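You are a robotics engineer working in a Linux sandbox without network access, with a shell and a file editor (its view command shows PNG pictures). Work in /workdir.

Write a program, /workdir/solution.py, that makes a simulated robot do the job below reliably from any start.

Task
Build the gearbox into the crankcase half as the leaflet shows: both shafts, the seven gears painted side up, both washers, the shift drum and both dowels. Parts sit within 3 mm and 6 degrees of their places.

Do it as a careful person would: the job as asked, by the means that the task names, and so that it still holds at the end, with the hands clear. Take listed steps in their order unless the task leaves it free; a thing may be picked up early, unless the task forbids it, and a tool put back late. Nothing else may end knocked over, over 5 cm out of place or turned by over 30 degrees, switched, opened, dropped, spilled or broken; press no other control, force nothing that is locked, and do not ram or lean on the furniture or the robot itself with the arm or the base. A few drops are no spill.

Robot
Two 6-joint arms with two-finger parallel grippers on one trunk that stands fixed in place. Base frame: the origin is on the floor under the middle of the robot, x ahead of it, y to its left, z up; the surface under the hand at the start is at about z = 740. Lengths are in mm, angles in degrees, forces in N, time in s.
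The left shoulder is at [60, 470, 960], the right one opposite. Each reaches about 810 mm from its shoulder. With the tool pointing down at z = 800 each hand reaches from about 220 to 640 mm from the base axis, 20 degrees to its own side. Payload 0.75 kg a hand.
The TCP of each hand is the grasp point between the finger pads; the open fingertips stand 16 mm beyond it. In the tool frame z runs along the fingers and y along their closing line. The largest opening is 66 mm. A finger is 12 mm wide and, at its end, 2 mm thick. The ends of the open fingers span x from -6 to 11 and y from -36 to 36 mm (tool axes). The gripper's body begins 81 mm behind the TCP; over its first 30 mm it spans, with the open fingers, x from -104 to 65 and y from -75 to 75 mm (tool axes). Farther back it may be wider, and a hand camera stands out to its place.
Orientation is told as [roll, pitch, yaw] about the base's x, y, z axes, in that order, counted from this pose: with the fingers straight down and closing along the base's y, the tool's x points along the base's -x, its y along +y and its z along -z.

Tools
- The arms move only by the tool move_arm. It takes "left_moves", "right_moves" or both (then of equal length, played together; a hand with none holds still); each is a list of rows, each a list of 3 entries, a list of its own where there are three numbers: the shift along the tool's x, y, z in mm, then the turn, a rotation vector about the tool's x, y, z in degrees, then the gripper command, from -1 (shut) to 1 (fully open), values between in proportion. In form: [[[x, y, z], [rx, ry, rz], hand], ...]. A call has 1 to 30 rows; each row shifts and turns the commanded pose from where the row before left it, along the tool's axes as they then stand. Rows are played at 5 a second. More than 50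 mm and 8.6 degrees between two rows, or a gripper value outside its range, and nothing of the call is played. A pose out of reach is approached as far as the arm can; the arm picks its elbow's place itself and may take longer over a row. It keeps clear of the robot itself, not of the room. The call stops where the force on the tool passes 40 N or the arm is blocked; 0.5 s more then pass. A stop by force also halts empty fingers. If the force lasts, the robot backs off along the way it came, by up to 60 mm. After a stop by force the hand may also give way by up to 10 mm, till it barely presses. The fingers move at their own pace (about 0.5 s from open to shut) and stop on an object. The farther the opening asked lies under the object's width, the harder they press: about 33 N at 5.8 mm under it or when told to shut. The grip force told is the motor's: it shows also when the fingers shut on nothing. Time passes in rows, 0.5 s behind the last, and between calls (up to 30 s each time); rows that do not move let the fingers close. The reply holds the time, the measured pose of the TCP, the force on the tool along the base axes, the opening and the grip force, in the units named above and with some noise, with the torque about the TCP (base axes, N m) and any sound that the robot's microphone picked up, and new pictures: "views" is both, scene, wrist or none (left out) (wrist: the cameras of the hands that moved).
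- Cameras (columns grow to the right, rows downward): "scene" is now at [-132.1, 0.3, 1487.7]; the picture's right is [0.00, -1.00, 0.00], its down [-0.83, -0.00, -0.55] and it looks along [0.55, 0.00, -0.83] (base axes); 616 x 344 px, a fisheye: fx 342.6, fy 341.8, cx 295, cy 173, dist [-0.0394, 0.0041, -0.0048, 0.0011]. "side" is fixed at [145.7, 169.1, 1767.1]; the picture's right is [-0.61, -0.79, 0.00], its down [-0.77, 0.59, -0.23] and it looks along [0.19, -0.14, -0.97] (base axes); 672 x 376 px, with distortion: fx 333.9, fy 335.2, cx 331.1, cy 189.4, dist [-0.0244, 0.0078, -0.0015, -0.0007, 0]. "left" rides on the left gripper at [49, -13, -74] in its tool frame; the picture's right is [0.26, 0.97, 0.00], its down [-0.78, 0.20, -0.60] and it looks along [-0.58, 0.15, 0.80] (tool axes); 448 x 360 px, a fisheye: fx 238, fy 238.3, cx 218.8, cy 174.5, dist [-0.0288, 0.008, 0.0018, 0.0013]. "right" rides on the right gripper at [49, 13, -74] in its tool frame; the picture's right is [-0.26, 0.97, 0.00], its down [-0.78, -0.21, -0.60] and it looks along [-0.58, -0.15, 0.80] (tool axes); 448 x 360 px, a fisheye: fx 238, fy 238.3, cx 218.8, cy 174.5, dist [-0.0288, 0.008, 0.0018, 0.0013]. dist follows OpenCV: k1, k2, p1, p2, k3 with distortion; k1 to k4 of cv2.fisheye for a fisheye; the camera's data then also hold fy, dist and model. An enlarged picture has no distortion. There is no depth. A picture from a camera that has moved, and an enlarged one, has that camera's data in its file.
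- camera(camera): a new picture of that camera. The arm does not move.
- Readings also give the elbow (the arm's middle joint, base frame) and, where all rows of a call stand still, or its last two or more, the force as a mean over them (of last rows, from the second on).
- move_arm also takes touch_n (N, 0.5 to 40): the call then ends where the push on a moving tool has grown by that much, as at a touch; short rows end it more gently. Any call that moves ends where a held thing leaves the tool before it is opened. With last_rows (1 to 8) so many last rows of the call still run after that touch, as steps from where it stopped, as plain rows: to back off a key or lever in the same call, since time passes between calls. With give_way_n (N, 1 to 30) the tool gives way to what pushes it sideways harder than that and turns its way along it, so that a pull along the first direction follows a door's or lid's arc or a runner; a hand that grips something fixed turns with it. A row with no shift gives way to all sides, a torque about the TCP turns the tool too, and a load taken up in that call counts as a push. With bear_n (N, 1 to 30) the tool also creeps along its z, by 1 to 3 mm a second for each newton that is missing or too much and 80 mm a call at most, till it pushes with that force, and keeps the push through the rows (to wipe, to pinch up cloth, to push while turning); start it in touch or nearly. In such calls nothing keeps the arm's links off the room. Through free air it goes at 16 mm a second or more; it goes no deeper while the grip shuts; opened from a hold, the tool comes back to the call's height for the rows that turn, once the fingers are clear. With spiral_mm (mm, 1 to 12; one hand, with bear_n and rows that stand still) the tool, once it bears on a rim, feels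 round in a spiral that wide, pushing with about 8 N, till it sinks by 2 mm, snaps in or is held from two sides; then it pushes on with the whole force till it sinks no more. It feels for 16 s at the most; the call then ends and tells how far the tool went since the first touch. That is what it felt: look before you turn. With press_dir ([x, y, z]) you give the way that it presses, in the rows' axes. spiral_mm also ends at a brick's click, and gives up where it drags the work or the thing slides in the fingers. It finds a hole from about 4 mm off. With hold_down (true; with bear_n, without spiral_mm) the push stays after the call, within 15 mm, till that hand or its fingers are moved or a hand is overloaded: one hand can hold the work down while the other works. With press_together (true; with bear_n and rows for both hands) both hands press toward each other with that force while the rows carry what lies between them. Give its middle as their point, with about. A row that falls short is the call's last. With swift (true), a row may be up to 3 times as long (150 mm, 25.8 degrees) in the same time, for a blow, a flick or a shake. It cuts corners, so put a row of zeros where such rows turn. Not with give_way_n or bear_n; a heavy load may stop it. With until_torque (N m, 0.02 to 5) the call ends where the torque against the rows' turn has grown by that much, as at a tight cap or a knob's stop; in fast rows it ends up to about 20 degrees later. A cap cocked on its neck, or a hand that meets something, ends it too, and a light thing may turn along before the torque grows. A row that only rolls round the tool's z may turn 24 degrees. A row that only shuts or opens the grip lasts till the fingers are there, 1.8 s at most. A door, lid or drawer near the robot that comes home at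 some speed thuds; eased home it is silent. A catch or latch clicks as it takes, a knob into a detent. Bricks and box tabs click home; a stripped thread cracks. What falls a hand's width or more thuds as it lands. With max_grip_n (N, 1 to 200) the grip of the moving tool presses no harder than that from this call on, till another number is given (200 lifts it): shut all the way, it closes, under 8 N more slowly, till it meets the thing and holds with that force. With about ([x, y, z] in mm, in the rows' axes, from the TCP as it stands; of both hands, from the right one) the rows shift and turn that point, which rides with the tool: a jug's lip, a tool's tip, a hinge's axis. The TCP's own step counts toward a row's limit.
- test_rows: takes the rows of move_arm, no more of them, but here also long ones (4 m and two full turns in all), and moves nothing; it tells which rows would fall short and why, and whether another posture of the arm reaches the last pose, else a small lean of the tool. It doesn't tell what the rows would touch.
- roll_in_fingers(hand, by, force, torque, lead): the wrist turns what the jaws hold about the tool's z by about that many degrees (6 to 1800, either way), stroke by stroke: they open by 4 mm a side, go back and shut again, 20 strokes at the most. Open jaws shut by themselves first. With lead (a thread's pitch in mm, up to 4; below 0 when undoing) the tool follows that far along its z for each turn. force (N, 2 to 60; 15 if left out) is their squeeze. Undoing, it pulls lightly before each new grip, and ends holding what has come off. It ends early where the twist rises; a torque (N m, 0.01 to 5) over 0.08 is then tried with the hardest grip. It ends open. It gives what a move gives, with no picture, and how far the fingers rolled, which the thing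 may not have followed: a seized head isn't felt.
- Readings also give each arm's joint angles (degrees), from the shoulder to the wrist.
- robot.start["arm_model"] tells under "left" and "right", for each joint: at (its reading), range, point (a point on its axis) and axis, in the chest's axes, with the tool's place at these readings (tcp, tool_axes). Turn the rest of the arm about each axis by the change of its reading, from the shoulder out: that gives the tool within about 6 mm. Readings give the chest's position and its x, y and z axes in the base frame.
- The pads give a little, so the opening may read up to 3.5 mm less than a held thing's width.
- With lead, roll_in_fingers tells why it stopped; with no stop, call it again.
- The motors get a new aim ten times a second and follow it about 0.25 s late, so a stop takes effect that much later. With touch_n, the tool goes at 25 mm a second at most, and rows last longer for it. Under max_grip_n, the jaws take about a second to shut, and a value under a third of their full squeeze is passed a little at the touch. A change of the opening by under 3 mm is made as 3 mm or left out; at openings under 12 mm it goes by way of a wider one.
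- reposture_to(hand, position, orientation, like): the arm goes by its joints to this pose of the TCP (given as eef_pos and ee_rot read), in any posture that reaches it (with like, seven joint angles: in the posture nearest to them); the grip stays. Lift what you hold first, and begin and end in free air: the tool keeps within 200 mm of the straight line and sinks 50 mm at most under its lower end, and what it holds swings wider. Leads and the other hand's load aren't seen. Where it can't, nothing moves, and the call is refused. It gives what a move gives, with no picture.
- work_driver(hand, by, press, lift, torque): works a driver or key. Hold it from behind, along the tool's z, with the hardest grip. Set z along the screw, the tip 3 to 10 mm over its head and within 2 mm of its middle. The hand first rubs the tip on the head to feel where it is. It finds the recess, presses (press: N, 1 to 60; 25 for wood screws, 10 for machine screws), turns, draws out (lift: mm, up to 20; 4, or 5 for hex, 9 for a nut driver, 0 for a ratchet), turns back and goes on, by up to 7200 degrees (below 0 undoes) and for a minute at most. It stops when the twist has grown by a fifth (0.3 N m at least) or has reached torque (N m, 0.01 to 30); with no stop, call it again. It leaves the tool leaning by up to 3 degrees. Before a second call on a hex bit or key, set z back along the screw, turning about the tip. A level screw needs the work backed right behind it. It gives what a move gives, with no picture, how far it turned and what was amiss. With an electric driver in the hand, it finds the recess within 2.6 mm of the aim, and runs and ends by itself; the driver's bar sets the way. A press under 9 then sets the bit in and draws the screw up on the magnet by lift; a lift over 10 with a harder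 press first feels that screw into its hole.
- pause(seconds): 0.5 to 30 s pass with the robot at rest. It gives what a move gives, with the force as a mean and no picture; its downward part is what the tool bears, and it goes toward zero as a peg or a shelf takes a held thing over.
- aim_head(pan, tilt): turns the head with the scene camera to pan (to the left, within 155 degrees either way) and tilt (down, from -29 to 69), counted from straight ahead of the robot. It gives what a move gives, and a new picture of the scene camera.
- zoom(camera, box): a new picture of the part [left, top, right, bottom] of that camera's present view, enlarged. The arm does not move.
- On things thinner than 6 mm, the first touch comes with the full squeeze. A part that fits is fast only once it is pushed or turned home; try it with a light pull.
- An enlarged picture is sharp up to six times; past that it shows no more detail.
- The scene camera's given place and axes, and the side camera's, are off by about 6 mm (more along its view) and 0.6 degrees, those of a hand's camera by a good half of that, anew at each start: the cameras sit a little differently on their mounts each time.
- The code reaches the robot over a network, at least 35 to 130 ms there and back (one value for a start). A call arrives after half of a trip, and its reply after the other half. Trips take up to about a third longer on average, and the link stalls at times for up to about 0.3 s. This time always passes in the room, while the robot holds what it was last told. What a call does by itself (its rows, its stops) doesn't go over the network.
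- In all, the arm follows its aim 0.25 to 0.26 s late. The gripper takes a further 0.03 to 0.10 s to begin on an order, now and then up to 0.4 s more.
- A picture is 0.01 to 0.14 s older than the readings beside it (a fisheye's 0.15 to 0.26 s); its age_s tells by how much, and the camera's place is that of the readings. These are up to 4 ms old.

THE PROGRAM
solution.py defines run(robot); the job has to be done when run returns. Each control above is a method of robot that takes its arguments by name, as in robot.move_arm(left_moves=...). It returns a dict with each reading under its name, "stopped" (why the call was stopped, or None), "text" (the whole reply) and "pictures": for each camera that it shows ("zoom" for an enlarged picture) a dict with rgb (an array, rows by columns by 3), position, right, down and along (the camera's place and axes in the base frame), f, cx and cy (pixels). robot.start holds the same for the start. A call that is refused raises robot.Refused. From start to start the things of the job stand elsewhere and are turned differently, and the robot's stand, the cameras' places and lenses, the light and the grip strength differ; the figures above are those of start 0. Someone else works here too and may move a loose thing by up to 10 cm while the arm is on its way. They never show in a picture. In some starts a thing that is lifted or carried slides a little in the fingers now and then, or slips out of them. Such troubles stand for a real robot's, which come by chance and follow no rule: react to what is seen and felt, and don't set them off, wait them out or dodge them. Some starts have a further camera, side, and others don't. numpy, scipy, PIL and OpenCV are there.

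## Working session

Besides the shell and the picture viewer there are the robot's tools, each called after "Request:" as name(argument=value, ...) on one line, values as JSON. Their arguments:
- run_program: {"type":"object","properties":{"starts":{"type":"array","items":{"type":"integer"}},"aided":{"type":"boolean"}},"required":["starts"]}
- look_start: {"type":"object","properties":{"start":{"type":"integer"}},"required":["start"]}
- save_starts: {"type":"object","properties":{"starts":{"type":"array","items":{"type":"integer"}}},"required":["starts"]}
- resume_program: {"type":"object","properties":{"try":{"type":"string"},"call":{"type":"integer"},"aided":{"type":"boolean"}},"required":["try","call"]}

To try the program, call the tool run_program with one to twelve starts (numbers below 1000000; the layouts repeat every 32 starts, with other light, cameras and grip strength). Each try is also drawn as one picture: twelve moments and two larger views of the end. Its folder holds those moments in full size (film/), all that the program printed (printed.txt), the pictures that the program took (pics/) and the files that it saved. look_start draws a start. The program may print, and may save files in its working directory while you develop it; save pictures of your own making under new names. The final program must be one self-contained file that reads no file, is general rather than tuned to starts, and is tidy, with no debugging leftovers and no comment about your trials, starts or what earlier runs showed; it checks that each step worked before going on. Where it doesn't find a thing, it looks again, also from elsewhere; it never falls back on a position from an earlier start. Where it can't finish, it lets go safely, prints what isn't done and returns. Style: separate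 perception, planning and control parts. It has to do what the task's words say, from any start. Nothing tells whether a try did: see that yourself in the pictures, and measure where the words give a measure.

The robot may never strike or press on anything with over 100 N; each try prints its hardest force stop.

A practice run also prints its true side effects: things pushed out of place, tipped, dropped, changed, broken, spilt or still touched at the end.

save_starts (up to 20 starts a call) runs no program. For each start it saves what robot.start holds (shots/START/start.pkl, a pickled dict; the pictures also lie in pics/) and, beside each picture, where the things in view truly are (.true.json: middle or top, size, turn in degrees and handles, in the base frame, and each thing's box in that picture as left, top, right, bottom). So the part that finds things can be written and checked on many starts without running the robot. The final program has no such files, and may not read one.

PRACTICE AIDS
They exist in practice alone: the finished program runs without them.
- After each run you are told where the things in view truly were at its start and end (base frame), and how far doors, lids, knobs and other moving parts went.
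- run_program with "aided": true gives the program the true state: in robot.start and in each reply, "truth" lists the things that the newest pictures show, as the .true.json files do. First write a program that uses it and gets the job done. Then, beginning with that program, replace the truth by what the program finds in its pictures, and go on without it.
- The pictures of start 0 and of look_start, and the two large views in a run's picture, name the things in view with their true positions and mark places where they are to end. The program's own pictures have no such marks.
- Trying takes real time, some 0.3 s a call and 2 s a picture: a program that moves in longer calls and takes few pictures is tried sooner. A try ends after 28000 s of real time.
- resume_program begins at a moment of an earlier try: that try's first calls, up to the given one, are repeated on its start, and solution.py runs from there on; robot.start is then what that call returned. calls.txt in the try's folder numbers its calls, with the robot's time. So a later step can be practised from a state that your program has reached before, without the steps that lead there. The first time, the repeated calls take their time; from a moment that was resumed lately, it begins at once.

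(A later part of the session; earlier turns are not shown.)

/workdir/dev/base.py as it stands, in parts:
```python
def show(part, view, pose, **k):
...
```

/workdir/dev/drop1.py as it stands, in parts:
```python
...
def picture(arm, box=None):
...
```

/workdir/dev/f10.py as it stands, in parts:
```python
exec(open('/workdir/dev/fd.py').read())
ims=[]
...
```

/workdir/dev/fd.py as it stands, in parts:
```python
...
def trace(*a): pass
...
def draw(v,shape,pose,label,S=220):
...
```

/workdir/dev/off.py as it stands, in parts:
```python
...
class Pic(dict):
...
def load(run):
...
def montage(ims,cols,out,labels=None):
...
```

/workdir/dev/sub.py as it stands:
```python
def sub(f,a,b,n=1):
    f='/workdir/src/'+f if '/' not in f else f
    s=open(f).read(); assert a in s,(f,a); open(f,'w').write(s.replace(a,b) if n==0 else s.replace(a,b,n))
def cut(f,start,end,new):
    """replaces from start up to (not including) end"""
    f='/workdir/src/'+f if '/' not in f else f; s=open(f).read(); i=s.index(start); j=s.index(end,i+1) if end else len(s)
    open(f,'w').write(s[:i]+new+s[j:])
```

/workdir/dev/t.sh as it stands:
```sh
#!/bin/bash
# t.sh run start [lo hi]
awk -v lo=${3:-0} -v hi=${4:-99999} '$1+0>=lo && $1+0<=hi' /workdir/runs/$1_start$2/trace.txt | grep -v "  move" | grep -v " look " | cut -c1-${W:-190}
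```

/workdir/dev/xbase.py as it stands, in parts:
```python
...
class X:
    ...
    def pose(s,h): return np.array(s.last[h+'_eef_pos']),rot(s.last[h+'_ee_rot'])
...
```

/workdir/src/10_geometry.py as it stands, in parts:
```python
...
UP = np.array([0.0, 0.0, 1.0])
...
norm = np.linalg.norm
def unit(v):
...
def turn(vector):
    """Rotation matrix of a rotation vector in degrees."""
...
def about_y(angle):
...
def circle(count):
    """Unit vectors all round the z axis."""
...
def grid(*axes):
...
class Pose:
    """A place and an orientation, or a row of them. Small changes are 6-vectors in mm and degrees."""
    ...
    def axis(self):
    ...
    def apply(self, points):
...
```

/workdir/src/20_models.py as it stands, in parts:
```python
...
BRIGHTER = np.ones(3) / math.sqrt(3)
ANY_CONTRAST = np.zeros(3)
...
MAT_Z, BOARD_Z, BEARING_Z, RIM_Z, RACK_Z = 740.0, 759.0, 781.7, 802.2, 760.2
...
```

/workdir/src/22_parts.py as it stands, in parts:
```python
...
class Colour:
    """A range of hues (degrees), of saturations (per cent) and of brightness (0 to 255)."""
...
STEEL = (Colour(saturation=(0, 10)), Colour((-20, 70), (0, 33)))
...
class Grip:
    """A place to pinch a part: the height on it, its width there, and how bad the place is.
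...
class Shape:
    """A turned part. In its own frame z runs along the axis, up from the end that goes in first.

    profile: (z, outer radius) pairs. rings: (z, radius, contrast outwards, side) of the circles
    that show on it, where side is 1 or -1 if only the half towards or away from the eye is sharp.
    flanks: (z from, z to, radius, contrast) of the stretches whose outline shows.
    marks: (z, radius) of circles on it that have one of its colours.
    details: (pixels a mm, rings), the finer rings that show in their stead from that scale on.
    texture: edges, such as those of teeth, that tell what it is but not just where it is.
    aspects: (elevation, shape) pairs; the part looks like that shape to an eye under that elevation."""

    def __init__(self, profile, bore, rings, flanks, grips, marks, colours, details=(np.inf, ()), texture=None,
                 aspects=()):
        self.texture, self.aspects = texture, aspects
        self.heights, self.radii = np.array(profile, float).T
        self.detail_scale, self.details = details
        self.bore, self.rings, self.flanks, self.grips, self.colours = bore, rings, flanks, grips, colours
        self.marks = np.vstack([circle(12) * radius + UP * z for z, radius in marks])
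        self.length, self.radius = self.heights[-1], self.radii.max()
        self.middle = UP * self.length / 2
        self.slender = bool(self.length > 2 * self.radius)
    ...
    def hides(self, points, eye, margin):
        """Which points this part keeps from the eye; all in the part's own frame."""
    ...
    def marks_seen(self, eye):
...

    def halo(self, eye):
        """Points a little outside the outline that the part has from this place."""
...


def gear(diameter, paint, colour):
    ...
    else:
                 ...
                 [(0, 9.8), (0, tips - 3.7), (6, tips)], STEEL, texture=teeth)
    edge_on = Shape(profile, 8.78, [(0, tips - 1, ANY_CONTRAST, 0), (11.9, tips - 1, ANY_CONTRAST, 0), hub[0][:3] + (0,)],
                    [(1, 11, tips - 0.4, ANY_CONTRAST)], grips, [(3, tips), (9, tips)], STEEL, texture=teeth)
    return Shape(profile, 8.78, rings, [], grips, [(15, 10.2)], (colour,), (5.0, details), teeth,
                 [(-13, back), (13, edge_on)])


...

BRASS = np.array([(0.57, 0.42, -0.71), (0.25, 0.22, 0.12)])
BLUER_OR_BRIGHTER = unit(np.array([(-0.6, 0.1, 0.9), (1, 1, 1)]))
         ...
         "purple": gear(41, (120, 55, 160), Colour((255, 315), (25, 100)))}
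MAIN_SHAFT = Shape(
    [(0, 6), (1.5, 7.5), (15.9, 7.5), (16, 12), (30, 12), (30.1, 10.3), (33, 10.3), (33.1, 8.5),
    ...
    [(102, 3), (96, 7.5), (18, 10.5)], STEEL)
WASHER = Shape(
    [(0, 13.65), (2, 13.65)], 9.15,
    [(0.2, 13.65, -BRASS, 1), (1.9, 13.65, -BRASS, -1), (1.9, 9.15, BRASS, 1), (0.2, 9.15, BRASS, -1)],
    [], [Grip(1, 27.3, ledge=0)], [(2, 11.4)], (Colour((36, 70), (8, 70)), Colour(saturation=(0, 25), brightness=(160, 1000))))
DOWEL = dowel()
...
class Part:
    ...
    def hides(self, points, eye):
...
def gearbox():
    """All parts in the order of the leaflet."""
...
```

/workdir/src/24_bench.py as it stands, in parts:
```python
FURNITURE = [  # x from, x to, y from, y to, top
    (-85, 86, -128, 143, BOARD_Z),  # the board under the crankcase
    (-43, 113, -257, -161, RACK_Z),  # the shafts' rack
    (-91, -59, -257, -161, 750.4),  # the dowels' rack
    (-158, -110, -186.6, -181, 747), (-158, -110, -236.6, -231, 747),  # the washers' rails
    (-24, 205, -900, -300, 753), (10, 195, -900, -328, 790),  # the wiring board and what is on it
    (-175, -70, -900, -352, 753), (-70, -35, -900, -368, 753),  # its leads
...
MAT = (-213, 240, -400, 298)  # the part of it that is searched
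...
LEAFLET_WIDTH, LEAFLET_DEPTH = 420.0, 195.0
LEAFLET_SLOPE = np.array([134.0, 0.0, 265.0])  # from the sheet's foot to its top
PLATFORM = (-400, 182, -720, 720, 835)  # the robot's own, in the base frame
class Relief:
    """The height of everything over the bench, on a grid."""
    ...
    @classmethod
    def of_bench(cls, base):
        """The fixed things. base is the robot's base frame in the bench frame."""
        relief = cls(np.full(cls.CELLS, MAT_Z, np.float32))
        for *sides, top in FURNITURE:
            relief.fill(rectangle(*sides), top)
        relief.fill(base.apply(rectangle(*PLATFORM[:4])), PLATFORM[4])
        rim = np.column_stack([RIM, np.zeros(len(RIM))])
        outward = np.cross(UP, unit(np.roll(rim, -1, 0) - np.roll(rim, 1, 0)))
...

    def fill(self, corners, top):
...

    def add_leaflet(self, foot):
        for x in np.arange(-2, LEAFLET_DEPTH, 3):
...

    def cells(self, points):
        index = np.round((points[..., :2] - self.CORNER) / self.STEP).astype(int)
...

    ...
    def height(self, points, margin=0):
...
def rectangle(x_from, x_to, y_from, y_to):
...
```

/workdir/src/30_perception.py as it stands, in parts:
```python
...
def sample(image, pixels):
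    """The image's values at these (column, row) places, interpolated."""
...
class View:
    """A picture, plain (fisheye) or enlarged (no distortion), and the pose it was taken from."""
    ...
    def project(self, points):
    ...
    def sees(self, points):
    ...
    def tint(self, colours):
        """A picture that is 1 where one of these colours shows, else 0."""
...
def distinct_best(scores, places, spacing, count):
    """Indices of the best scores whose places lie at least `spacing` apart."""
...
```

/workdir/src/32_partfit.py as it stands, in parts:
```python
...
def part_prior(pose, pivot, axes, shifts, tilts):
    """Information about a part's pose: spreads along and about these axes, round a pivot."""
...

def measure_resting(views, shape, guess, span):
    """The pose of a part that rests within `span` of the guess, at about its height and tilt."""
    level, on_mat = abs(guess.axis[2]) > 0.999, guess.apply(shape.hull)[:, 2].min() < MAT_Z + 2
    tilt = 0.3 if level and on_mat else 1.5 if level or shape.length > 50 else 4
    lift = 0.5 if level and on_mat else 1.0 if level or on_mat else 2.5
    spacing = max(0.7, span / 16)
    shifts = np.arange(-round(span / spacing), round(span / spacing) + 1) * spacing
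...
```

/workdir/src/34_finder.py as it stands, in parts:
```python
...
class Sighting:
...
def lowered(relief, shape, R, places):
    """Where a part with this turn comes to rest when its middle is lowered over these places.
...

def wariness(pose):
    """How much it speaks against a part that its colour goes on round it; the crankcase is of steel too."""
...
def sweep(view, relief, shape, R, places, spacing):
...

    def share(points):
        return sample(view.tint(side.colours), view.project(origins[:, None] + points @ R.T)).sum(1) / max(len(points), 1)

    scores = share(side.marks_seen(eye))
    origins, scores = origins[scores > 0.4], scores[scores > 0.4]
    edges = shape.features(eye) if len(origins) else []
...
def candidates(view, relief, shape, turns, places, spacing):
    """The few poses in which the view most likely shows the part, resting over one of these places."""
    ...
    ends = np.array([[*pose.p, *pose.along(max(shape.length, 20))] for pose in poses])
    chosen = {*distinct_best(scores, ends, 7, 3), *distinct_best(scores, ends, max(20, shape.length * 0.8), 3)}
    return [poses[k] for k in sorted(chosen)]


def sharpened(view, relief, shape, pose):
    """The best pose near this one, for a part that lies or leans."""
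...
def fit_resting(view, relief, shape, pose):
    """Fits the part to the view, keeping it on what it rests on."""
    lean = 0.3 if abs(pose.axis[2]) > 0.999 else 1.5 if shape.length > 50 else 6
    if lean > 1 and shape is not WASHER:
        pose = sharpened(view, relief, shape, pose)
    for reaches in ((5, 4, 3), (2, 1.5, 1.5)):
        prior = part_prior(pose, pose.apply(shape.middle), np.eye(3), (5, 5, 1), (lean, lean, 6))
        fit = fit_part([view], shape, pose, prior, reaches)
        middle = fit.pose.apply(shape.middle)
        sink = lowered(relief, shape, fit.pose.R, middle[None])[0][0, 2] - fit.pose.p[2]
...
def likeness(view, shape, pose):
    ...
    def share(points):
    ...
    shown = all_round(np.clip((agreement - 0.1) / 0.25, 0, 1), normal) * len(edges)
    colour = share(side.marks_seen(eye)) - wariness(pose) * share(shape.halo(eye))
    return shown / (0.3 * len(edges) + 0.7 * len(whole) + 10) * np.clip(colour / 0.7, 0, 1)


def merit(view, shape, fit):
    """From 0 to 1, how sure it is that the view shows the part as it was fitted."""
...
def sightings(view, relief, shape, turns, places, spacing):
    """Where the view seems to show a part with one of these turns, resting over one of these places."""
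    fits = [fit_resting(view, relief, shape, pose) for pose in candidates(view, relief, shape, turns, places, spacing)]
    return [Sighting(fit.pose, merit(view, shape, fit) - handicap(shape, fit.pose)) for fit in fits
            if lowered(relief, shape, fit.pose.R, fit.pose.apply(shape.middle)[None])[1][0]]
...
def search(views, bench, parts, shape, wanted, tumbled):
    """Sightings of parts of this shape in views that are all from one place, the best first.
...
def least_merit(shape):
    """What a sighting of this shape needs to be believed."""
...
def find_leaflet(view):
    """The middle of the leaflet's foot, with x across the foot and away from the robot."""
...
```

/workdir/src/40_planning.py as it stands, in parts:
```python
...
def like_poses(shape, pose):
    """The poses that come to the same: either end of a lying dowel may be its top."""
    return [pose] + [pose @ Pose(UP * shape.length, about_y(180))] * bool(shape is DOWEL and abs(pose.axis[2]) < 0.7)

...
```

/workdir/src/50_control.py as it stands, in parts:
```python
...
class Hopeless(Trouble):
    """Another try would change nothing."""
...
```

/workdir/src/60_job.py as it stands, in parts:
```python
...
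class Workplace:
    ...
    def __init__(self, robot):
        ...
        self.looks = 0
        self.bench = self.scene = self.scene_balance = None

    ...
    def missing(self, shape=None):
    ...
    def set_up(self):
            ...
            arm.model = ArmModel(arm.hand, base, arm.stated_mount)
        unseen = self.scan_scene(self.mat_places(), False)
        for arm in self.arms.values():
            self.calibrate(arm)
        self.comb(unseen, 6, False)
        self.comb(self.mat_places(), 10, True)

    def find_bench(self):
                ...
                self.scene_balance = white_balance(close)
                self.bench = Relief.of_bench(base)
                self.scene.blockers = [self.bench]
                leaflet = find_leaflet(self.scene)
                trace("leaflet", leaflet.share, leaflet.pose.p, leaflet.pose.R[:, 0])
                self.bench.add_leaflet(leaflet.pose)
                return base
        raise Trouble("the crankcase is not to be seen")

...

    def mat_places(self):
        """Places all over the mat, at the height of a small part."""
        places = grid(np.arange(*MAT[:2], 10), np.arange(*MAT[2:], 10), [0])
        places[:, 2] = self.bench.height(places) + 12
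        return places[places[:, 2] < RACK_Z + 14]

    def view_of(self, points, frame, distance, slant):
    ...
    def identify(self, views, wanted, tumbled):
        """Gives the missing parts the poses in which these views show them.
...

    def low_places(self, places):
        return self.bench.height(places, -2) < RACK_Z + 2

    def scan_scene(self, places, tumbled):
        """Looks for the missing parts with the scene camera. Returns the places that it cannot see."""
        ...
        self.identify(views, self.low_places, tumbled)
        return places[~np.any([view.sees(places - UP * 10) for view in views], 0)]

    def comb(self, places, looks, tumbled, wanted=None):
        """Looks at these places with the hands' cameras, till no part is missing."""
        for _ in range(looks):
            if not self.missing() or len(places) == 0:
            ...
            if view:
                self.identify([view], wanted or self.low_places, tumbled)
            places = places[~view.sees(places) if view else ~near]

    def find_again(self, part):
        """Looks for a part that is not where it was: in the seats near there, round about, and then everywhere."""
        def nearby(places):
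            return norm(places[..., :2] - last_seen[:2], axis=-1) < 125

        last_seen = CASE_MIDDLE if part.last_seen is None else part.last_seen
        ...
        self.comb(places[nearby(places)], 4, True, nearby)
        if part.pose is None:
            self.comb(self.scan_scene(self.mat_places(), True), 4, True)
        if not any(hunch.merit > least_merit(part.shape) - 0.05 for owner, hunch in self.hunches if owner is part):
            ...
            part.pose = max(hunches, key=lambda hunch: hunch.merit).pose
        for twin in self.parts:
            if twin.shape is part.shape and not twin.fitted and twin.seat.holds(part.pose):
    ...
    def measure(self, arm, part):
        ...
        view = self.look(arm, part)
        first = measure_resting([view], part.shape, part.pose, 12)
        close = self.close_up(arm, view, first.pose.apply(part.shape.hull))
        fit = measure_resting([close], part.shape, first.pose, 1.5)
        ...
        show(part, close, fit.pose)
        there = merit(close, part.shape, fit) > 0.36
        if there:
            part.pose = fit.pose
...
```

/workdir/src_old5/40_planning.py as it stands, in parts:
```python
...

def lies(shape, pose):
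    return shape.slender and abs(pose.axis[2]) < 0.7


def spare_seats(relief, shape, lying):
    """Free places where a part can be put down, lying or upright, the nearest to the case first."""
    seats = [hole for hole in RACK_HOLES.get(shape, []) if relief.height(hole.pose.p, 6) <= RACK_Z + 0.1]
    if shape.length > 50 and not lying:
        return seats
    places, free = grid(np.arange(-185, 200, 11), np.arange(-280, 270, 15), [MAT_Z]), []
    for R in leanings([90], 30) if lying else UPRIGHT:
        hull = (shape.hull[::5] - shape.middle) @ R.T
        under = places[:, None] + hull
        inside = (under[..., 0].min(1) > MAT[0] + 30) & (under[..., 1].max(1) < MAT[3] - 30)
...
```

```bash
cd /workdir && awk '$1>=826 && $1<=841 || $1>=900 && $1<=911' runs/022_start14/trace.txt | grep -v " look " | cut -c1-200; W=175 dev/t.sh 022 14 1056 | grep -v "sighting\|at part\|gripped\|replanned\|over mouth\|entered\| down " | sed 's/np.float64//; s/array//' | cut -c1-185 | tail -22
```

```text
 826     move 1 [ -84.2  -308.01  762.47] miss [0.09 0.03 0.36] F [-5.7 -0.7  4.3] lead [-0.26 -0.01 -0.66  0.43 -0.09 -0.71] w 41.8
 827     move 1 [ -83.33 -307.72  759.78] miss [-0.81 -0.25  0.2 ] F [-3.1 -0.1  4.9] lead [-0.07 -0.04 -0.57  0.32  0.09 -0.7 ] w 41.8
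 828     move 1 [ -82.17 -307.63  759.52] miss [-2.01 -0.35 -1.34] F [2.9 0.8 4.6] lead [-0.12  0.24 -0.1   0.14  0.   -0.27] w 41.8
 829     move 1 [ -82.79 -307.46  757.74] miss [-1.47 -0.55  0.17] F [3.6 1.6 4. ] lead [-0.18 -0.05  0.23  0.28 -0.31 -0.44] w 41.8
 830     move 1 [ -83.31 -307.48  756.16] miss [-0.95 -0.53 -0.9 ] F [2.  1.2 7.2] lead [-0.29  0.21  0.1   0.31 -0.46 -0.66] w 41.8
 831     move 1 [ -83.31 -307.58  756.16] miss [-0.95 -0.44 -1.59] F [ 1.8  1.1 10.4] lead [-0.3   0.45  0.15  0.39 -0.63 -0.79] w 41.8
 832     move 1 [ -83.11 -307.6   755.94] miss [-1.14 -0.42 -1.37] F [ 4.8  1.9 18.8] lead [-0.3   0.63  0.11  0.3  -0.31 -0.76] w 42.2
 833     move 1 [ -83.5  -307.65  756.35] miss [ 0.38  0.05 -0.41] F [ 0.6 -0.1 -1.1] lead [-0.14 -0.66 -0.39  0.45 -0.2  -0.93] w 41.4
 833 at part -0.6 [-0.8  -0.36  0.2 ] [ 0.6 -0.1 -1.1]
 834 gripped 26.3 [-0.57 -1.02  0.11] [ 3.3  0.8 -0.8]
 836 STOPPED stopped in row 1 (right hand): the held thing left the tool; the commanded pose is now the measured one
 838     move 13 [  11.2  -121.4   860.94] miss [-9.76 84.65 45.31] F [-0.2  0.7  2.9] lead [-0.02 -0.2   0.01 -0.06  0.    0.01] w 0.0
 838 TROUBLE holding it left the fingers
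 840     move 2 [   9.41 -123.35  876.67] miss [1.32 1.62 4.01] F [ 0.3 -0.7 -5.8] lead [ 0.03 -2.47 -0.92  0.04  0.29  0.2 ] w 8.1
 841 TROUBLE countershaft's washer it left the fingers
 841 comb [ -33.  -130.   771.6] 494 225
 900     move 1 [ 131.19 -105.37  760.08] miss [-0.67  0.22  0.57] F [ 2.2  0.  -0.6] lead [ 0.21 -0.85 -0.34 -0.12  0.15  0.31] w 34.8
 901     move 1 [ 129.92 -105.23  756.64] miss [0.56 0.07 0.95] F [ 0.1 -0.9  5.5] lead [ 0.15  0.02 -0.06 -0.11 -0.36  0.22] w 34.4
 902     move 1 [ 129.92 -105.15  756.54] miss [ 0.59  0.03 -2.4 ] F [-15.8  -7.3   8.9] lead [-0.02  0.48 -0.85 -0.26 -0.37  0.17] w 34.4
 903     move 1 [ 130.05 -105.06  756.46] miss [ 0.49 -0.06 -2.42] F [-14.4  -6.2  11.4] lead [-0.09  0.61 -0.82 -0.07 -0.28  0.11] w 34.0
 904     move 1 [ 130.05 -105.18  756.76] miss [-0.    0.12 -0.3 ] F [2.7 0.7 3.2] lead [ 0.09 -0.86 -0.41 -0.24 -0.06  0.35] w 34.4
 904 at part 0.0 [ 0.52  0.08 -0.31] [2.7 0.7 3.2]
 905 gripped 26.3 [ 0.72 -0.12 -0.31] [1.  1.  1.4]
 906 STOPPED stopped in row 21 (right hand): the held thing left the tool; the commanded pose is now the measured one
 908     move 12 [ 77.94 -44.57 835.63] miss [-76.38  46.43  87.51] F [-0.2 -0.1  2.2] lead [ 0.03 -0.26 -0.11 -0.03  0.16  0.06] w 0.0
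 908 TROUBLE holding it left the fingers
 910     move 3 [ 73.91 -46.73 857.5 ] miss [2.   0.55 3.8 ] F [-0.4 -0.2 -5.1] lead [-0.08 -2.59 -1.38  0.    0.72 -0.04] w 8.1
 911 TROUBLE main shaft's washer it left the fingers
 911 comb [ 37.  -50.  783.5] 455 225
1056 RESULT shift drum tumble True
1056   END shift drum [([38.0, -77.8, 813.0], 0)]
1056 TUMBLE left dowel 90 ((8.2), ([-42.  , 230.  , 744.95]))
1062 measure left dowel 50 75 53 89 0.83 [-118.73   74.14  740.14] [ 0. -0.  1.] moved [-0.36  0.23  0.11]
1062   TRUE left dowel [([-143.0, -272.8, 750.0], 0), ([-118.0, 74.2, 750.0], 0)]
1086 comb [-73.   210.   752.84] 402 225
1092 inspected left dowel [-44.51 228.4  745.56] 0.61 [-43.82 228.42 745.31] [ 0.56  0.83 -0.04]
1092   TRUE left dowel [([-143.0, -272.8, 750.0], 0), ([-44.0, 227.2, 745.0], 90)]
1092 plan left dowel right 0.1 0.0 lean 0 0 17 0.0 
1098 measure left dowel 48 79 67 97 0.82 [-143.79 -271.83  740.12] [0.   0.01 1.  ] moved [-0.17  0.98  0.11]
1098   TRUE left dowel [([-143.0, -272.8, 750.0], 0), ([-44.0, 227.2, 745.0], 90)]
1110 held left dowel 68 81 shift [-0.77  0.23 -1.2 ] turn [-0.26 -0.64 -0.  ] w 8.9
1128 seated left dowel 68 95 0.79 [-0.51  0.04  1.67] [-0. -0.  1.]
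1128 RESULT left dowel tumble True
1128   END left dowel [([-61.0, 104.2, 804.0], 0), ([-44.0, 227.2, 745.0], 90)]
1128 TUMBLE right dowel 90 ((1.1), ([-42.  , 230.  , 744.95]))
1134 measure right dowel 46 72 47 71 0.63 [-49.79 217.4  742.14] [ 0.49  0.87 -0.02] moved [-0.37 -2.75 -3.56]
1134   TRUE right dowel [([-61.0, 104.2, 804.0], 0), ([-44.0, 227.2, 745.0], 90)]
1136 TROUBLE tumbling it cannot be taken as planned
1136 TROUBLE right dowel there is no way to take it
1136 RESULT right dowel tumble False
1136   END right dowel [([-61.0, 104.2, 804.0], 0), ([-44.0, 227.2, 745.0], 90)]
```

```bash
cd /workdir && cp -r src src_old6 && python3 - <<'E'
exec(open('dev/sub.py').read())
# ---- parts
sub('22_parts.py','''    edge_on = Shape(profile, 8.78, [(0, tips - 1, ANY_CONTRAST, 0), (11.9, tips - 1, ANY_CONTRAST, 0), hub[0][:3] + (0,)],
                    [(1, 11, tips - 0.4, ANY_CONTRAST)], grips, [(3, tips), (9, tips)], STEEL, texture=teeth)
''','''    faces = [(0, tips - 1, ANY_CONTRAST, 0), (11.9, tips - 1, ANY_CONTRAST, 0), (14.7, 11.4, ANY_CONTRAST, 0)]
    edge_on = Shape(profile, 8.78, faces, [(1, 11, tips - 0.4, ANY_CONTRAST), (12, 15, 11.6, ANY_CONTRAST)], grips,
                    [(3, tips), (9, tips)], STEEL, texture=teeth, band=(13.5, 11.6, colour))
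''')
sub('22_parts.py','''    aspects: (elevation, shape) pairs; the part looks like that shape to an eye under that elevation."""

    def __init__(self, profile, bore, rings, flanks, grips, marks, colours, details=(np.inf, ()), texture=None,
                 aspects=()):
        self.texture, self.aspects = texture, aspects
''','''    band: (z, radius, colour) of a painted ring that tells one end from the other.
    aspects: (elevation, shape) pairs; the part looks like that shape to an eye under that elevation."""

    def __init__(self, profile, bore, rings, flanks, grips, marks, colours, details=(np.inf, ()), texture=None,
                 band=None, aspects=()):
        self.texture, self.band, self.aspects = texture, band, aspects
''')
cut('22_parts.py','MAIN_SHAFT = Shape(','WASHER = Shape(','''MAIN_SHAFT = shaft(
    [(0, 6), (1.5, 7.5), (15.9, 7.5), (16, 12), (30, 12), (30.1, 10.3), (33, 10.3), (33.1, 8.5),
     (87, 8.5), (89, 7.5), (116.5, 7.5), (118, 6)],
    [(118, 5.95, ANY_CONTRAST, 1), (116.4, 7.55, ANY_CONTRAST, 0), (112, 7.6, BRIGHTER, 1),
     (100, 7.65, -BRIGHTER, 1), (1.5, 7.5, ANY_CONTRAST, 1)],
    [(36, 85, 8.45, ANY_CONTRAST), (91, 116, 7.6, ANY_CONTRAST), (2, 15, 7.5, ANY_CONTRAST)],
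    [Grip(47, 17), Grip(62, 17, 0.2), Grip(78, 17, 0.4)],
    [(118, 3), (106, 7.5), (94, 7.5)], (106, 7.6, Colour(saturation=(0, 20), brightness=(130, 1000))))
COUNTERSHAFT = shaft(
    [(0, 6), (1.5, 7.5), (15.9, 7.5), (16, 12.5), (18, 12.5), (18.1, 8.5), (87, 8.5), (89, 7.5),
     (100.5, 7.5), (102, 6)],
    [(102, 5.95, ANY_CONTRAST, 1), (100.4, 7.55, ANY_CONTRAST, -1), (99.5, 7.6, -BRIGHTER, 1),
     (92, 7.65, BRIGHTER, 1), (18, 12.3, ANY_CONTRAST, 0), (1.5, 7.5, ANY_CONTRAST, 1)],
    [(21, 85, 8.45, ANY_CONTRAST), (91, 99, 7.6, ANY_CONTRAST), (2, 15, 7.5, ANY_CONTRAST)],
    [Grip(45, 17), Grip(60, 17, 0.2), Grip(76, 17, 0.4)],
    [(102, 3), (96, 7.5), (18, 10.5)], (96, 7.6, Colour(brightness=(0, 62))))
''')
sub('22_parts.py','''BRASS = np.array(''','''def shaft(profile, rings, flanks, grips, marks, band):
    """From the side, the whole length of it has to be of steel, and its painted band has to show."""
    heights = np.arange(4, profile[-1][0], 9)
    whole = list(zip(heights, np.interp(heights, *np.transpose(profile))))
    side = Shape(profile, 0, [(z, radius, ANY_CONTRAST, 1) for z, radius, *_ in rings], flanks, grips, whole, STEEL,
                 band=band)
    return Shape(profile, 0, rings, flanks, grips, marks, STEEL, aspects=[(25, side)])


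BRASS = np.array(''')
# ---- bench
sub('24_bench.py','''(-158, -110, -236.6, -231, 747),  # the washers' rails
    (-24, 205''','''(-158, -110, -236.6, -231, 747)]  # the washers' rails
WIRING = [
    (-24, 205''')
sub('24_bench.py','''    def of_bench(cls, base):
        """The fixed things. base is the robot's base frame in the bench frame."""
        relief = cls(np.full(cls.CELLS, MAT_Z, np.float32))
        for *sides, top in FURNITURE:
            relief.fill(rectangle(*sides), top)
        relief.fill(base.apply(rectangle(*PLATFORM[:4])), PLATFORM[4])
''','''    def of_surroundings(cls, base, leaflet):
        """What has to be left alone. base is the robot's base frame, and leaflet the middle of the sheet's foot."""
        relief = cls(np.full(cls.CELLS, MAT_Z, np.float32))
        for *sides, top in WIRING:
            relief.fill(rectangle(*sides), top)
        relief.fill(base.apply(rectangle(*PLATFORM[:4])), PLATFORM[4])
        for x in np.arange(-2, LEAFLET_DEPTH, 3) if leaflet else []:
            top = MAT_Z + LEAFLET_SLOPE[2] * min(1, (x + 7) / LEAFLET_SLOPE[0])
            relief.fill(leaflet.apply(rectangle(x, x + 4, -LEAFLET_WIDTH / 2 - 3, LEAFLET_WIDTH / 2 + 3)), top)
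        return relief

    def with_crankcase(self):
        relief = Relief(self.heights.copy())
        for *sides, top in FURNITURE:
            relief.fill(rectangle(*sides), top)
''')
cut('24_bench.py','    def add_leaflet','    def cells(','')
sub('60_job.py','''                self.bench = Relief.of_bench(base)
                self.scene.blockers = [self.bench]
                leaflet = find_leaflet(self.scene)
                trace("leaflet", leaflet.share, leaflet.pose.p, leaflet.pose.R[:, 0])
                self.bench.add_leaflet(leaflet.pose)
                return base
''','''                self.scene.blockers = [Relief.of_surroundings(base, None).with_crankcase()]
                self.surroundings = Relief.of_surroundings(base, find_leaflet(self.scene).pose)
                self.bench = self.surroundings.with_crankcase()
                return base
''')
sub('60_job.py','self.bench = self.scene = self.scene_balance = None','self.surroundings = self.bench = self.scene = self.scene_balance = None')
sub('60_job.py','''    def low_places(self, places):
        return self.bench.height(places, -2) < RACK_Z + 2
''','''    def open_places(self, places):
        return self.surroundings.height(places, 3) <= MAT_Z

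    def low_places(self, places):
        return self.open_places(places) & (self.bench.height(places, -2) < RACK_Z + 2)
''')
sub('60_job.py','''    def mat_places(self):
        """Places all over the mat, at the height of a small part."""
        places = grid(np.arange(*MAT[:2], 10), np.arange(*MAT[2:], 10), [0])
        places[:, 2] = self.bench.height(places) + 12
        return places[places[:, 2] < RACK_Z + 14]
''','''    def places(self, wanted):
        """The wanted ones of places all over the mat, at the height of a small part."""
        places = grid(np.arange(*MAT[:2], 10), np.arange(*MAT[2:], 10), [0])
        places[:, 2] = self.bench.height(places) + 12
        return places[wanted(places)]
''')
sub('60_job.py','''        unseen = self.scan_scene(self.mat_places(), False)
''','''        unseen = self.scan_scene(False)
''')
sub('60_job.py','''        self.comb(unseen, 6, False)
        self.comb(self.mat_places(), 10, True)
''','''        self.comb(self.low_places, 6, False, unseen)
        self.comb(self.low_places, 10, True)
''')
sub('60_job.py','def scan_scene(self, places, tumbled):','def scan_scene(self, tumbled):')
sub('60_job.py','''        return places[~np.any([view.sees(places - UP * 10) for view in views], 0)]
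''','''        places = self.places(self.low_places)
        return places[~np.any([view.sees(places - UP * 10) for view in views], 0)]
''')
sub('60_job.py','''    def comb(self, places, looks, tumbled, wanted=None):
        """Looks at these places with the hands' cameras, till no part is missing."""
''','''    def comb(self, wanted, looks, tumbled, places=None):
        """Looks at the wanted places, or just at these of them, with the hands' cameras till no part is missing."""
        places = self.places(wanted) if places is None else places
''')
sub('60_job.py','self.identify([view], wanted or self.low_places, tumbled)','self.identify([view], wanted, tumbled)')
sub('60_job.py','''            return norm(places[..., :2] - last_seen[:2], axis=-1) < 125
''','''            return self.open_places(places) & (norm(places[..., :2] - last_seen[:2], axis=-1) < 125)
''')
cut('60_job.py','''        places = grid(np.arange(*MAT[:2], 10), np.arange(*MAT[2:], 10), [0])
        places[:, 2] = self.bench.height(places) + 12
        places = places[places[:, 2] < RIM_Z + 13]''','''        if part.pose is None:
            hunches =''','''        self.comb(nearby, 4, True)
        if part.pose is None and not self.best_hunch(part, 0):
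            self.comb(self.low_places, 4, True, self.scan_scene(True))
        if not self.best_hunch(part, 0.05):
            self.comb(self.open_places, 8, True)
''')
cut('60_job.py','''        if part.pose is None:
            hunches =''','''        for twin in self.parts:''','''        part.pose = part.pose or self.best_hunch(part, 0.2)
        if part.pose is None:
            raise Hopeless("it is nowhere to be seen")
''')
sub('60_job.py','''    def find_again(self, part):''','''    def best_hunch(self, part, leniency):
        """The likeliest pose that close looks have given for the part, if it falls short by no more than this."""
        hunches = [hunch for owner, hunch in self.hunches if owner is part]
        best = max(hunches, key=lambda hunch: hunch.merit, default=None)
        return best.pose if best and best.merit > least_merit(part.shape) - leniency else None

    def find_again(self, part):''')
sub('60_job.py','''        there = merit(close, part.shape, fit) > 0.36
''','''        there = merit(close, part.shape, fit) > 0.36 or merit(view, part.shape, first) > 0.5
''')
# ---- finder
sub('34_finder.py','''    def share(points):
        points = pose.apply(points)
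        tints = sample(view.tint(side.colours), view.project(points[view.sees(points)]))
        return tints.sum() / (len(tints) + 0.1)
''','''    def share(points, colours, unseen=0.0):
        points = pose.apply(points)
        tints = sample(view.tint(colours), view.project(points[view.sees(points)]))
        return (tints.sum() + unseen) / (len(tints) + 0.1)
''')
sub('34_finder.py','''    colour = share(side.marks_seen(eye)) - wariness(pose) * share(shape.halo(eye))
    return shown / (0.3 * len(edges) + 0.7 * len(whole) + 10) * np.clip(colour / 0.7, 0, 1)
''','''    colour = share(side.marks_seen(eye), side.colours, 0.04) - wariness(pose) * share(shape.halo(eye), side.colours)
    painted = share(side.band_seen(eye), side.band[2:], 0.05) if side.band else 1.0
    return (shown / (0.3 * len(edges) + 0.7 * len(whole) + 10) * np.clip(colour / 0.7, 0, 1)
            * min(1, 0.4 + painted))
''')
sub('22_parts.py','''    def halo(self, eye):''','''    def band_seen(self, eye):
        points = circle(24) * self.band[1] + UP * self.band[0]
        return points[~self.hides(points, eye, -0.35)]

    def end_for_end(self, pose):
        return pose @ Pose(UP * self.length, about_y(180))

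    def halo(self, eye):''')
sub('40_planning.py','''[pose @ Pose(UP * shape.length, about_y(180))] * bool''','''[shape.end_for_end(pose)] * bool''')
sub('34_finder.py','''    fits = [fit_resting(view, relief, shape, pose) for pose in candidates(view, relief, shape, turns, places, spacing)]
''','''    poses = candidates(view, relief, shape, turns, places, spacing)
    poses += [shape.end_for_end(pose) for pose in poses[:2] if abs(pose.axis[2]) < 0.1 and shape is not DOWEL]
    fits = [fit_resting(view, relief, shape, pose) for pose in poses]
''')
sub('34_finder.py','''    chosen = {*distinct_best(scores, ends, 7, 3), *distinct_best(scores, ends, max(20, shape.length * 0.8), 3)}
    return [poses[k] for k in sorted(chosen)]
''','''    chosen = distinct_best(scores, ends, 7, 3) + distinct_best(scores, ends, max(20, shape.length * 0.8), 3)
    return [poses[k] for k in dict.fromkeys(chosen)]
''')
sub('dev/fd.py','Relief.of_bench(base)','Relief.of_surroundings(base,None).with_crankcase()')
E
grep -n "of_bench\|add_leaflet" dev/*.py | cut -c1-150; sed -n 1,40p dev/off.py
```

```text
dev/dd.py:14:    bench=Relief.of_bench(D['base']); parts=gearbox(); K={k[0]:k for k in D['known']}
dev/f4.py:8:    D['bench'].add_leaflet(find_leaflet(D['scene']).pose)
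dev/layouts.py:10:    base=Pose(-O); bench=Relief.of_bench(base)
dev/layouts.py:11:    bench.add_leaflet(Pose(*pickle.load(open('/workdir/dev/leaf.pkl','rb'))[i]))
dev/leaf.py:6:    f=locate_camera([v],stiffness(10,10,15,.7,.7,.7)); v.pose=f.pose; v.blockers=[Relief.of_bench(base)]
"""offline helpers"""
import glob,pickle,os,re,sys,json
import numpy as np, cv2
np.set_printoptions(linewidth=200,suppress=True,precision=2)
def source(pat='src/*.py'): return ''.join(open(f).read() for f in sorted(glob.glob('/workdir/'+pat)))
class Pic(dict):
    def __missing__(s,k):
        if k=='rgb': return cv2.imread(s['file'])[:,:,::-1].copy()
        raise KeyError(k)
def load(run):
    d=glob.glob(f'/workdir/runs/{run}*')[0] if not os.path.isdir(run) else run
    log,notes=pickle.load(open(d+'/log.pkl','rb'))
    files={}
    for f in sorted(glob.glob(d+'/pics/*.png'),key=lambda f:int(os.path.basename(f).split('_')[0])):
        files.setdefault(os.path.basename(f)[:-4].split('_')[1],[]).append(f)
    for n,k,r in log:
        for name in list(r.get('pictures',{})):
            r['pictures'][name]=Pic(r['pictures'][name],file=files[name].pop(0) if files.get(name) else None)
    return log,notes
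def picture(log,i): return list(log[i][2]['pictures'].values())[0]
def montage(ims,cols,out,labels=None):
    H=max(i.shape[0] for i in ims);W=max(i.shape[1] for i in ims); rows=(len(ims)+cols-1)//cols
    M=np.zeros((rows*H,cols*W,3),np.uint8)
    for k,i in enumerate(ims):
        i=np.ascontiguousarray(i)
        if labels is not None: cv2.putText(i,str(labels[k]),(3,14),0,0.5,(255,255,0),1)
        M[k//cols*H:k//cols*H+i.shape[0],k%cols*W:k%cols*W+i.shape[1]]=i
    cv2.imwrite('/workdir/view/'+out,M[:,:,::-1])
```

```bash
cd /workdir && python3 - <<'E'
exec(open('dev/sub.py').read())
sub('32_partfit.py','''def measure_resting(views, shape, guess, span):
    """The pose of a part that rests within `span` of the guess, at about its height and tilt."""
    level, on_mat = abs(guess.axis[2]) > 0.999, guess.apply(shape.hull)[:, 2].min() < MAT_Z + 2
    tilt = 0.3 if level and on_mat else 1.5 if level or shape.length > 50 else 4
    lift = 0.5 if level and on_mat else 1.0 if level or on_mat else 2.5
''','''def lies(shape, pose):
    """Whether the part is on its side."""
    return abs(pose.axis[2]) < (0.3 if shape.slender else 0.1)


def measure_resting(views, shape, guess, span):
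    """The pose of a part that rests within `span` of the guess, at about its height and tilt."""
    level, on_mat = abs(guess.axis[2]) > 0.999, guess.apply(shape.hull)[:, 2].min() < MAT_Z + 2
    tilt = 0.3 if level and on_mat else 1.5 if level or shape.length > 50 else 4
    lift = 0.5 if level and on_mat else 1.0 if level or on_mat else 2.5
    if lies(shape, guess):
        tilt, lift = (0.1, 0.05) if on_mat else (0.5, 0.2)
''')
sub('34_finder.py','''def wariness(pose):''','''def settled(relief, shape, pose):
    """A part that is on its side takes the tilt at which its middle is lowest. Others stay as they are."""
    if not lies(shape, pose):
        return pose
    level, middle = unit(np.cross(UP, pose.axis)), pose.apply(shape.middle)
    turns = [turn(level * tilt) @ pose.R for tilt in np.arange(-10, 10.1, 0.5)]
    poses = [Pose(lowered(relief, shape, R, middle[None])[0][0], R) for R in turns]
    return min(poses, key=lambda pose: pose.apply(shape.middle)[2])


def wariness(pose):''')
sub('34_finder.py','''    if lean > 1 and shape is not WASHER:
        pose = sharpened(view, relief, shape, pose)
    for reaches in ((5, 4, 3), (2, 1.5, 1.5)):
        prior = part_prior(pose, pose.apply(shape.middle), np.eye(3), (5, 5, 1), (lean, lean, 6))
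''','''    if lean > 1 and shape is not WASHER:
        pose = settled(relief, shape, sharpened(view, relief, shape, settled(relief, shape, pose)))
    lift, lean = (0.2, 0.3) if lies(shape, pose) else (1, lean)
    for reaches in ((5, 4, 3), (2, 1.5, 1.5)):
        prior = part_prior(pose, pose.apply(shape.middle), np.eye(3), (5, 5, lift), (lean, lean, 6))
''')
sub('60_job.py','''        first = measure_resting([view], part.shape, part.pose, 12)
''','''        first = measure_resting([view], part.shape, settled(self.relief(part), part.shape, part.pose), 12)
''')
sub('dev/dd.py',"Relief.of_bench(D['base'])","Relief.of_surroundings(D['base'],None).with_crankcase()")
sub('dev/layouts.py',"bench=Relief.of_bench(base)\n    bench.add_leaflet(Pose(*pickle.load(open('/workdir/dev/leaf.pkl','rb'))[i]))","bench=Relief.of_surroundings(base,Pose(*pickle.load(open('/workdir/dev/leaf.pkl','rb'))[i])).with_crankcase()")
E
cat > dev/e1.py <<'E'
"""re-runs the close inspections of a practice run"""
exec(open('/workdir/dev/fd.py').read())
from multiprocessing import Pool
def jobs(spec):
    run,pat,*rg=spec.split(':'); lo,hi=(int(rg[0]),int(rg[1])) if rg else (0,10**9)
    log,notes=load('/workdir/runs/'+run)
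    for a,b in zip(notes,notes[1:]):
        if a[1]=='fit' and b[1]=='itruth' and a[0]==b[0] and lo<=a[0]<=hi and re.search(pat,a[2]): yield run,dict(picture(log,a[0])),a,b
def one(j):
    run,pic,a,b=j; O=b[4]; sur=Relief.of_surroundings(Pose(-O),None); bench=sur.with_crankcase(); parts=gearbox()
    K={k[0]:k for k in b[5]}
    for p in parts:
        if p.name in K: p.pose=Pose(K[p.name][1],K[p.name][2]); p.fitted=K[p.name][3]
    part=[p for p in parts if p.name==a[2]][0]; shape=part.shape
    v=View(Pic(pic),Pose(a[3],a[4]),a[7].get('balance',1),[bench,*parts]); mid=Pose(b[6],b[7]).apply(shape.middle); t0=time.time()
    if sur.height(mid,3)>MAT_Z: return None
    S=search([v],bench,parts,shape,lambda P: norm(P[...,:2]-mid[:2],axis=-1)<15,True)
    if not S: return f'{run[9:]}:{a[0]} {a[2]} nothing',None
    s=S[0]; e=min([norm(np.array(t['centre'])-O-s.pose.apply(shape.middle)) for t in b[3]],default=-1)
    return f"{run[9:]}:{a[0]} {a[2]} merit {s.merit:.2f} err {e:.1f} axis {s.pose.axis.round(2)} true tilt {[t['tilt'] for t in b[3]]} {time.time()-t0:.0f}s",draw(v,shape,s.pose,f'{a[0]} {s.merit:.2f}',240)
with Pool(2) as P:
    ims=[]
    for r in P.imap(one,[j for s in sys.argv[1:] for j in jobs(s)]):
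        if r: print(r[0],flush=True); ims+=[r[1]] if r[1] is not None else []
montage(ims[:32],8,'e1.png')
E
OMP_NUM_THREADS=1 timeout 570 python3 dev/e1.py 022_start4:shaft:86:290 022_start14:shaft:80:165 022_start25:green:727:800
```

```text
4:92 main shaft merit 0.56 err 1.7 axis [-0.87  0.49 -0.05] true tilt [92] 2s
4:95 main shaft merit 0.48 err 5.2 axis [-0.87  0.49 -0.04] true tilt [92] 3s
4:101 main shaft merit 0.75 err 2.0 axis [-0.87  0.49 -0.03] true tilt [92] 3s
4:112 main shaft merit 0.80 err 2.1 axis [-0.87  0.49 -0.03] true tilt [92] 4s
4:123 main shaft merit 0.70 err 1.9 axis [-0.87  0.49 -0.03] true tilt [92] 4s
4:126 main shaft merit 0.42 err 5.8 axis [-0.87  0.49 -0.06] true tilt [92] 2s
4:129 main shaft merit 0.77 err 1.9 axis [-0.87  0.49 -0.04] true tilt [92] 4s
4:140 main shaft merit 0.59 err 1.6 axis [-0.87  0.49 -0.05] true tilt [92] 2s
4:143 main shaft merit 0.35 err 6.3 axis [-0.87  0.49 -0.05] true tilt [92] 2s
4:146 main shaft merit 0.81 err 1.9 axis [-0.87  0.49 -0.04] true tilt [92] 3s
4:157 main shaft merit 0.73 err 2.0 axis [-0.87  0.48 -0.04] true tilt [92] 3s
4:160 main shaft merit 0.38 err 6.1 axis [-0.87  0.5  -0.06] true tilt [92] 3s
4:163 main shaft merit 0.50 err 1.4 axis [-0.87  0.49 -0.05] true tilt [92] 2s
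4:270 countershaft merit 0.75 err 0.5 axis [-0.86  0.5  -0.07] true tilt [93] 3s
4:276 countershaft merit 0.75 err 0.6 axis [-0.87  0.5  -0.06] true tilt [93] 3s
4:282 countershaft merit 0.79 err 0.2 axis [-0.86  0.5  -0.07] true tilt [93] 3s
14:82 main shaft merit 0.84 err 0.9 axis [ 0.5  -0.87 -0.04] true tilt [92] 3s
14:144 countershaft merit 0.78 err 0.4 axis [ 0.51 -0.86 -0.06] true tilt [93] 2s
14:147 countershaft merit 0.37 err 89.1 axis [-0.42 -0.37  0.83] true tilt [93] 1s
14:153 countershaft merit 0.40 err 91.5 axis [-0.29 -0.49  0.82] true tilt [93] 2s
14:159 countershaft nothing
14:162 countershaft merit 0.82 err 0.5 axis [ 0.51 -0.86 -0.06] true tilt [93] 4smultiprocessing.pool.RemoteTraceback: 
"""
Traceback (most recent call last):
  File "/workdir/dev/e1.py", line 17, in one
    S=search([v],bench,parts,shape,lambda P: norm(P[...,:2]-mid[:2],axis=-1)<15,True)
  File "<string>", line 1356, in search
  File "<string>", line 1317, in sightings
  File "<string>", line 1298, in merit
  File "<string>", line 1291, in likeness
  File "<string>", line 380, in band_seen
ValueError: operands could not be broadcast together with shapes (24,3) (2,) 
"""

The above exception was the direct cause of the following exception:

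Traceback (most recent call last):
  File "/workdir/dev/e1.py", line 23, in <module>
    for r in P.imap(one,[j for s in sys.argv[1:] for j in jobs(s)]):
             ~~~~~~^^^^^^^^^^^^^^^^^^^^^^^^^^^^^^^^^^^^^^^^^^^^^^^^
ValueError: operands could not be broadcast together with shapes (24,3) (2,) 
```

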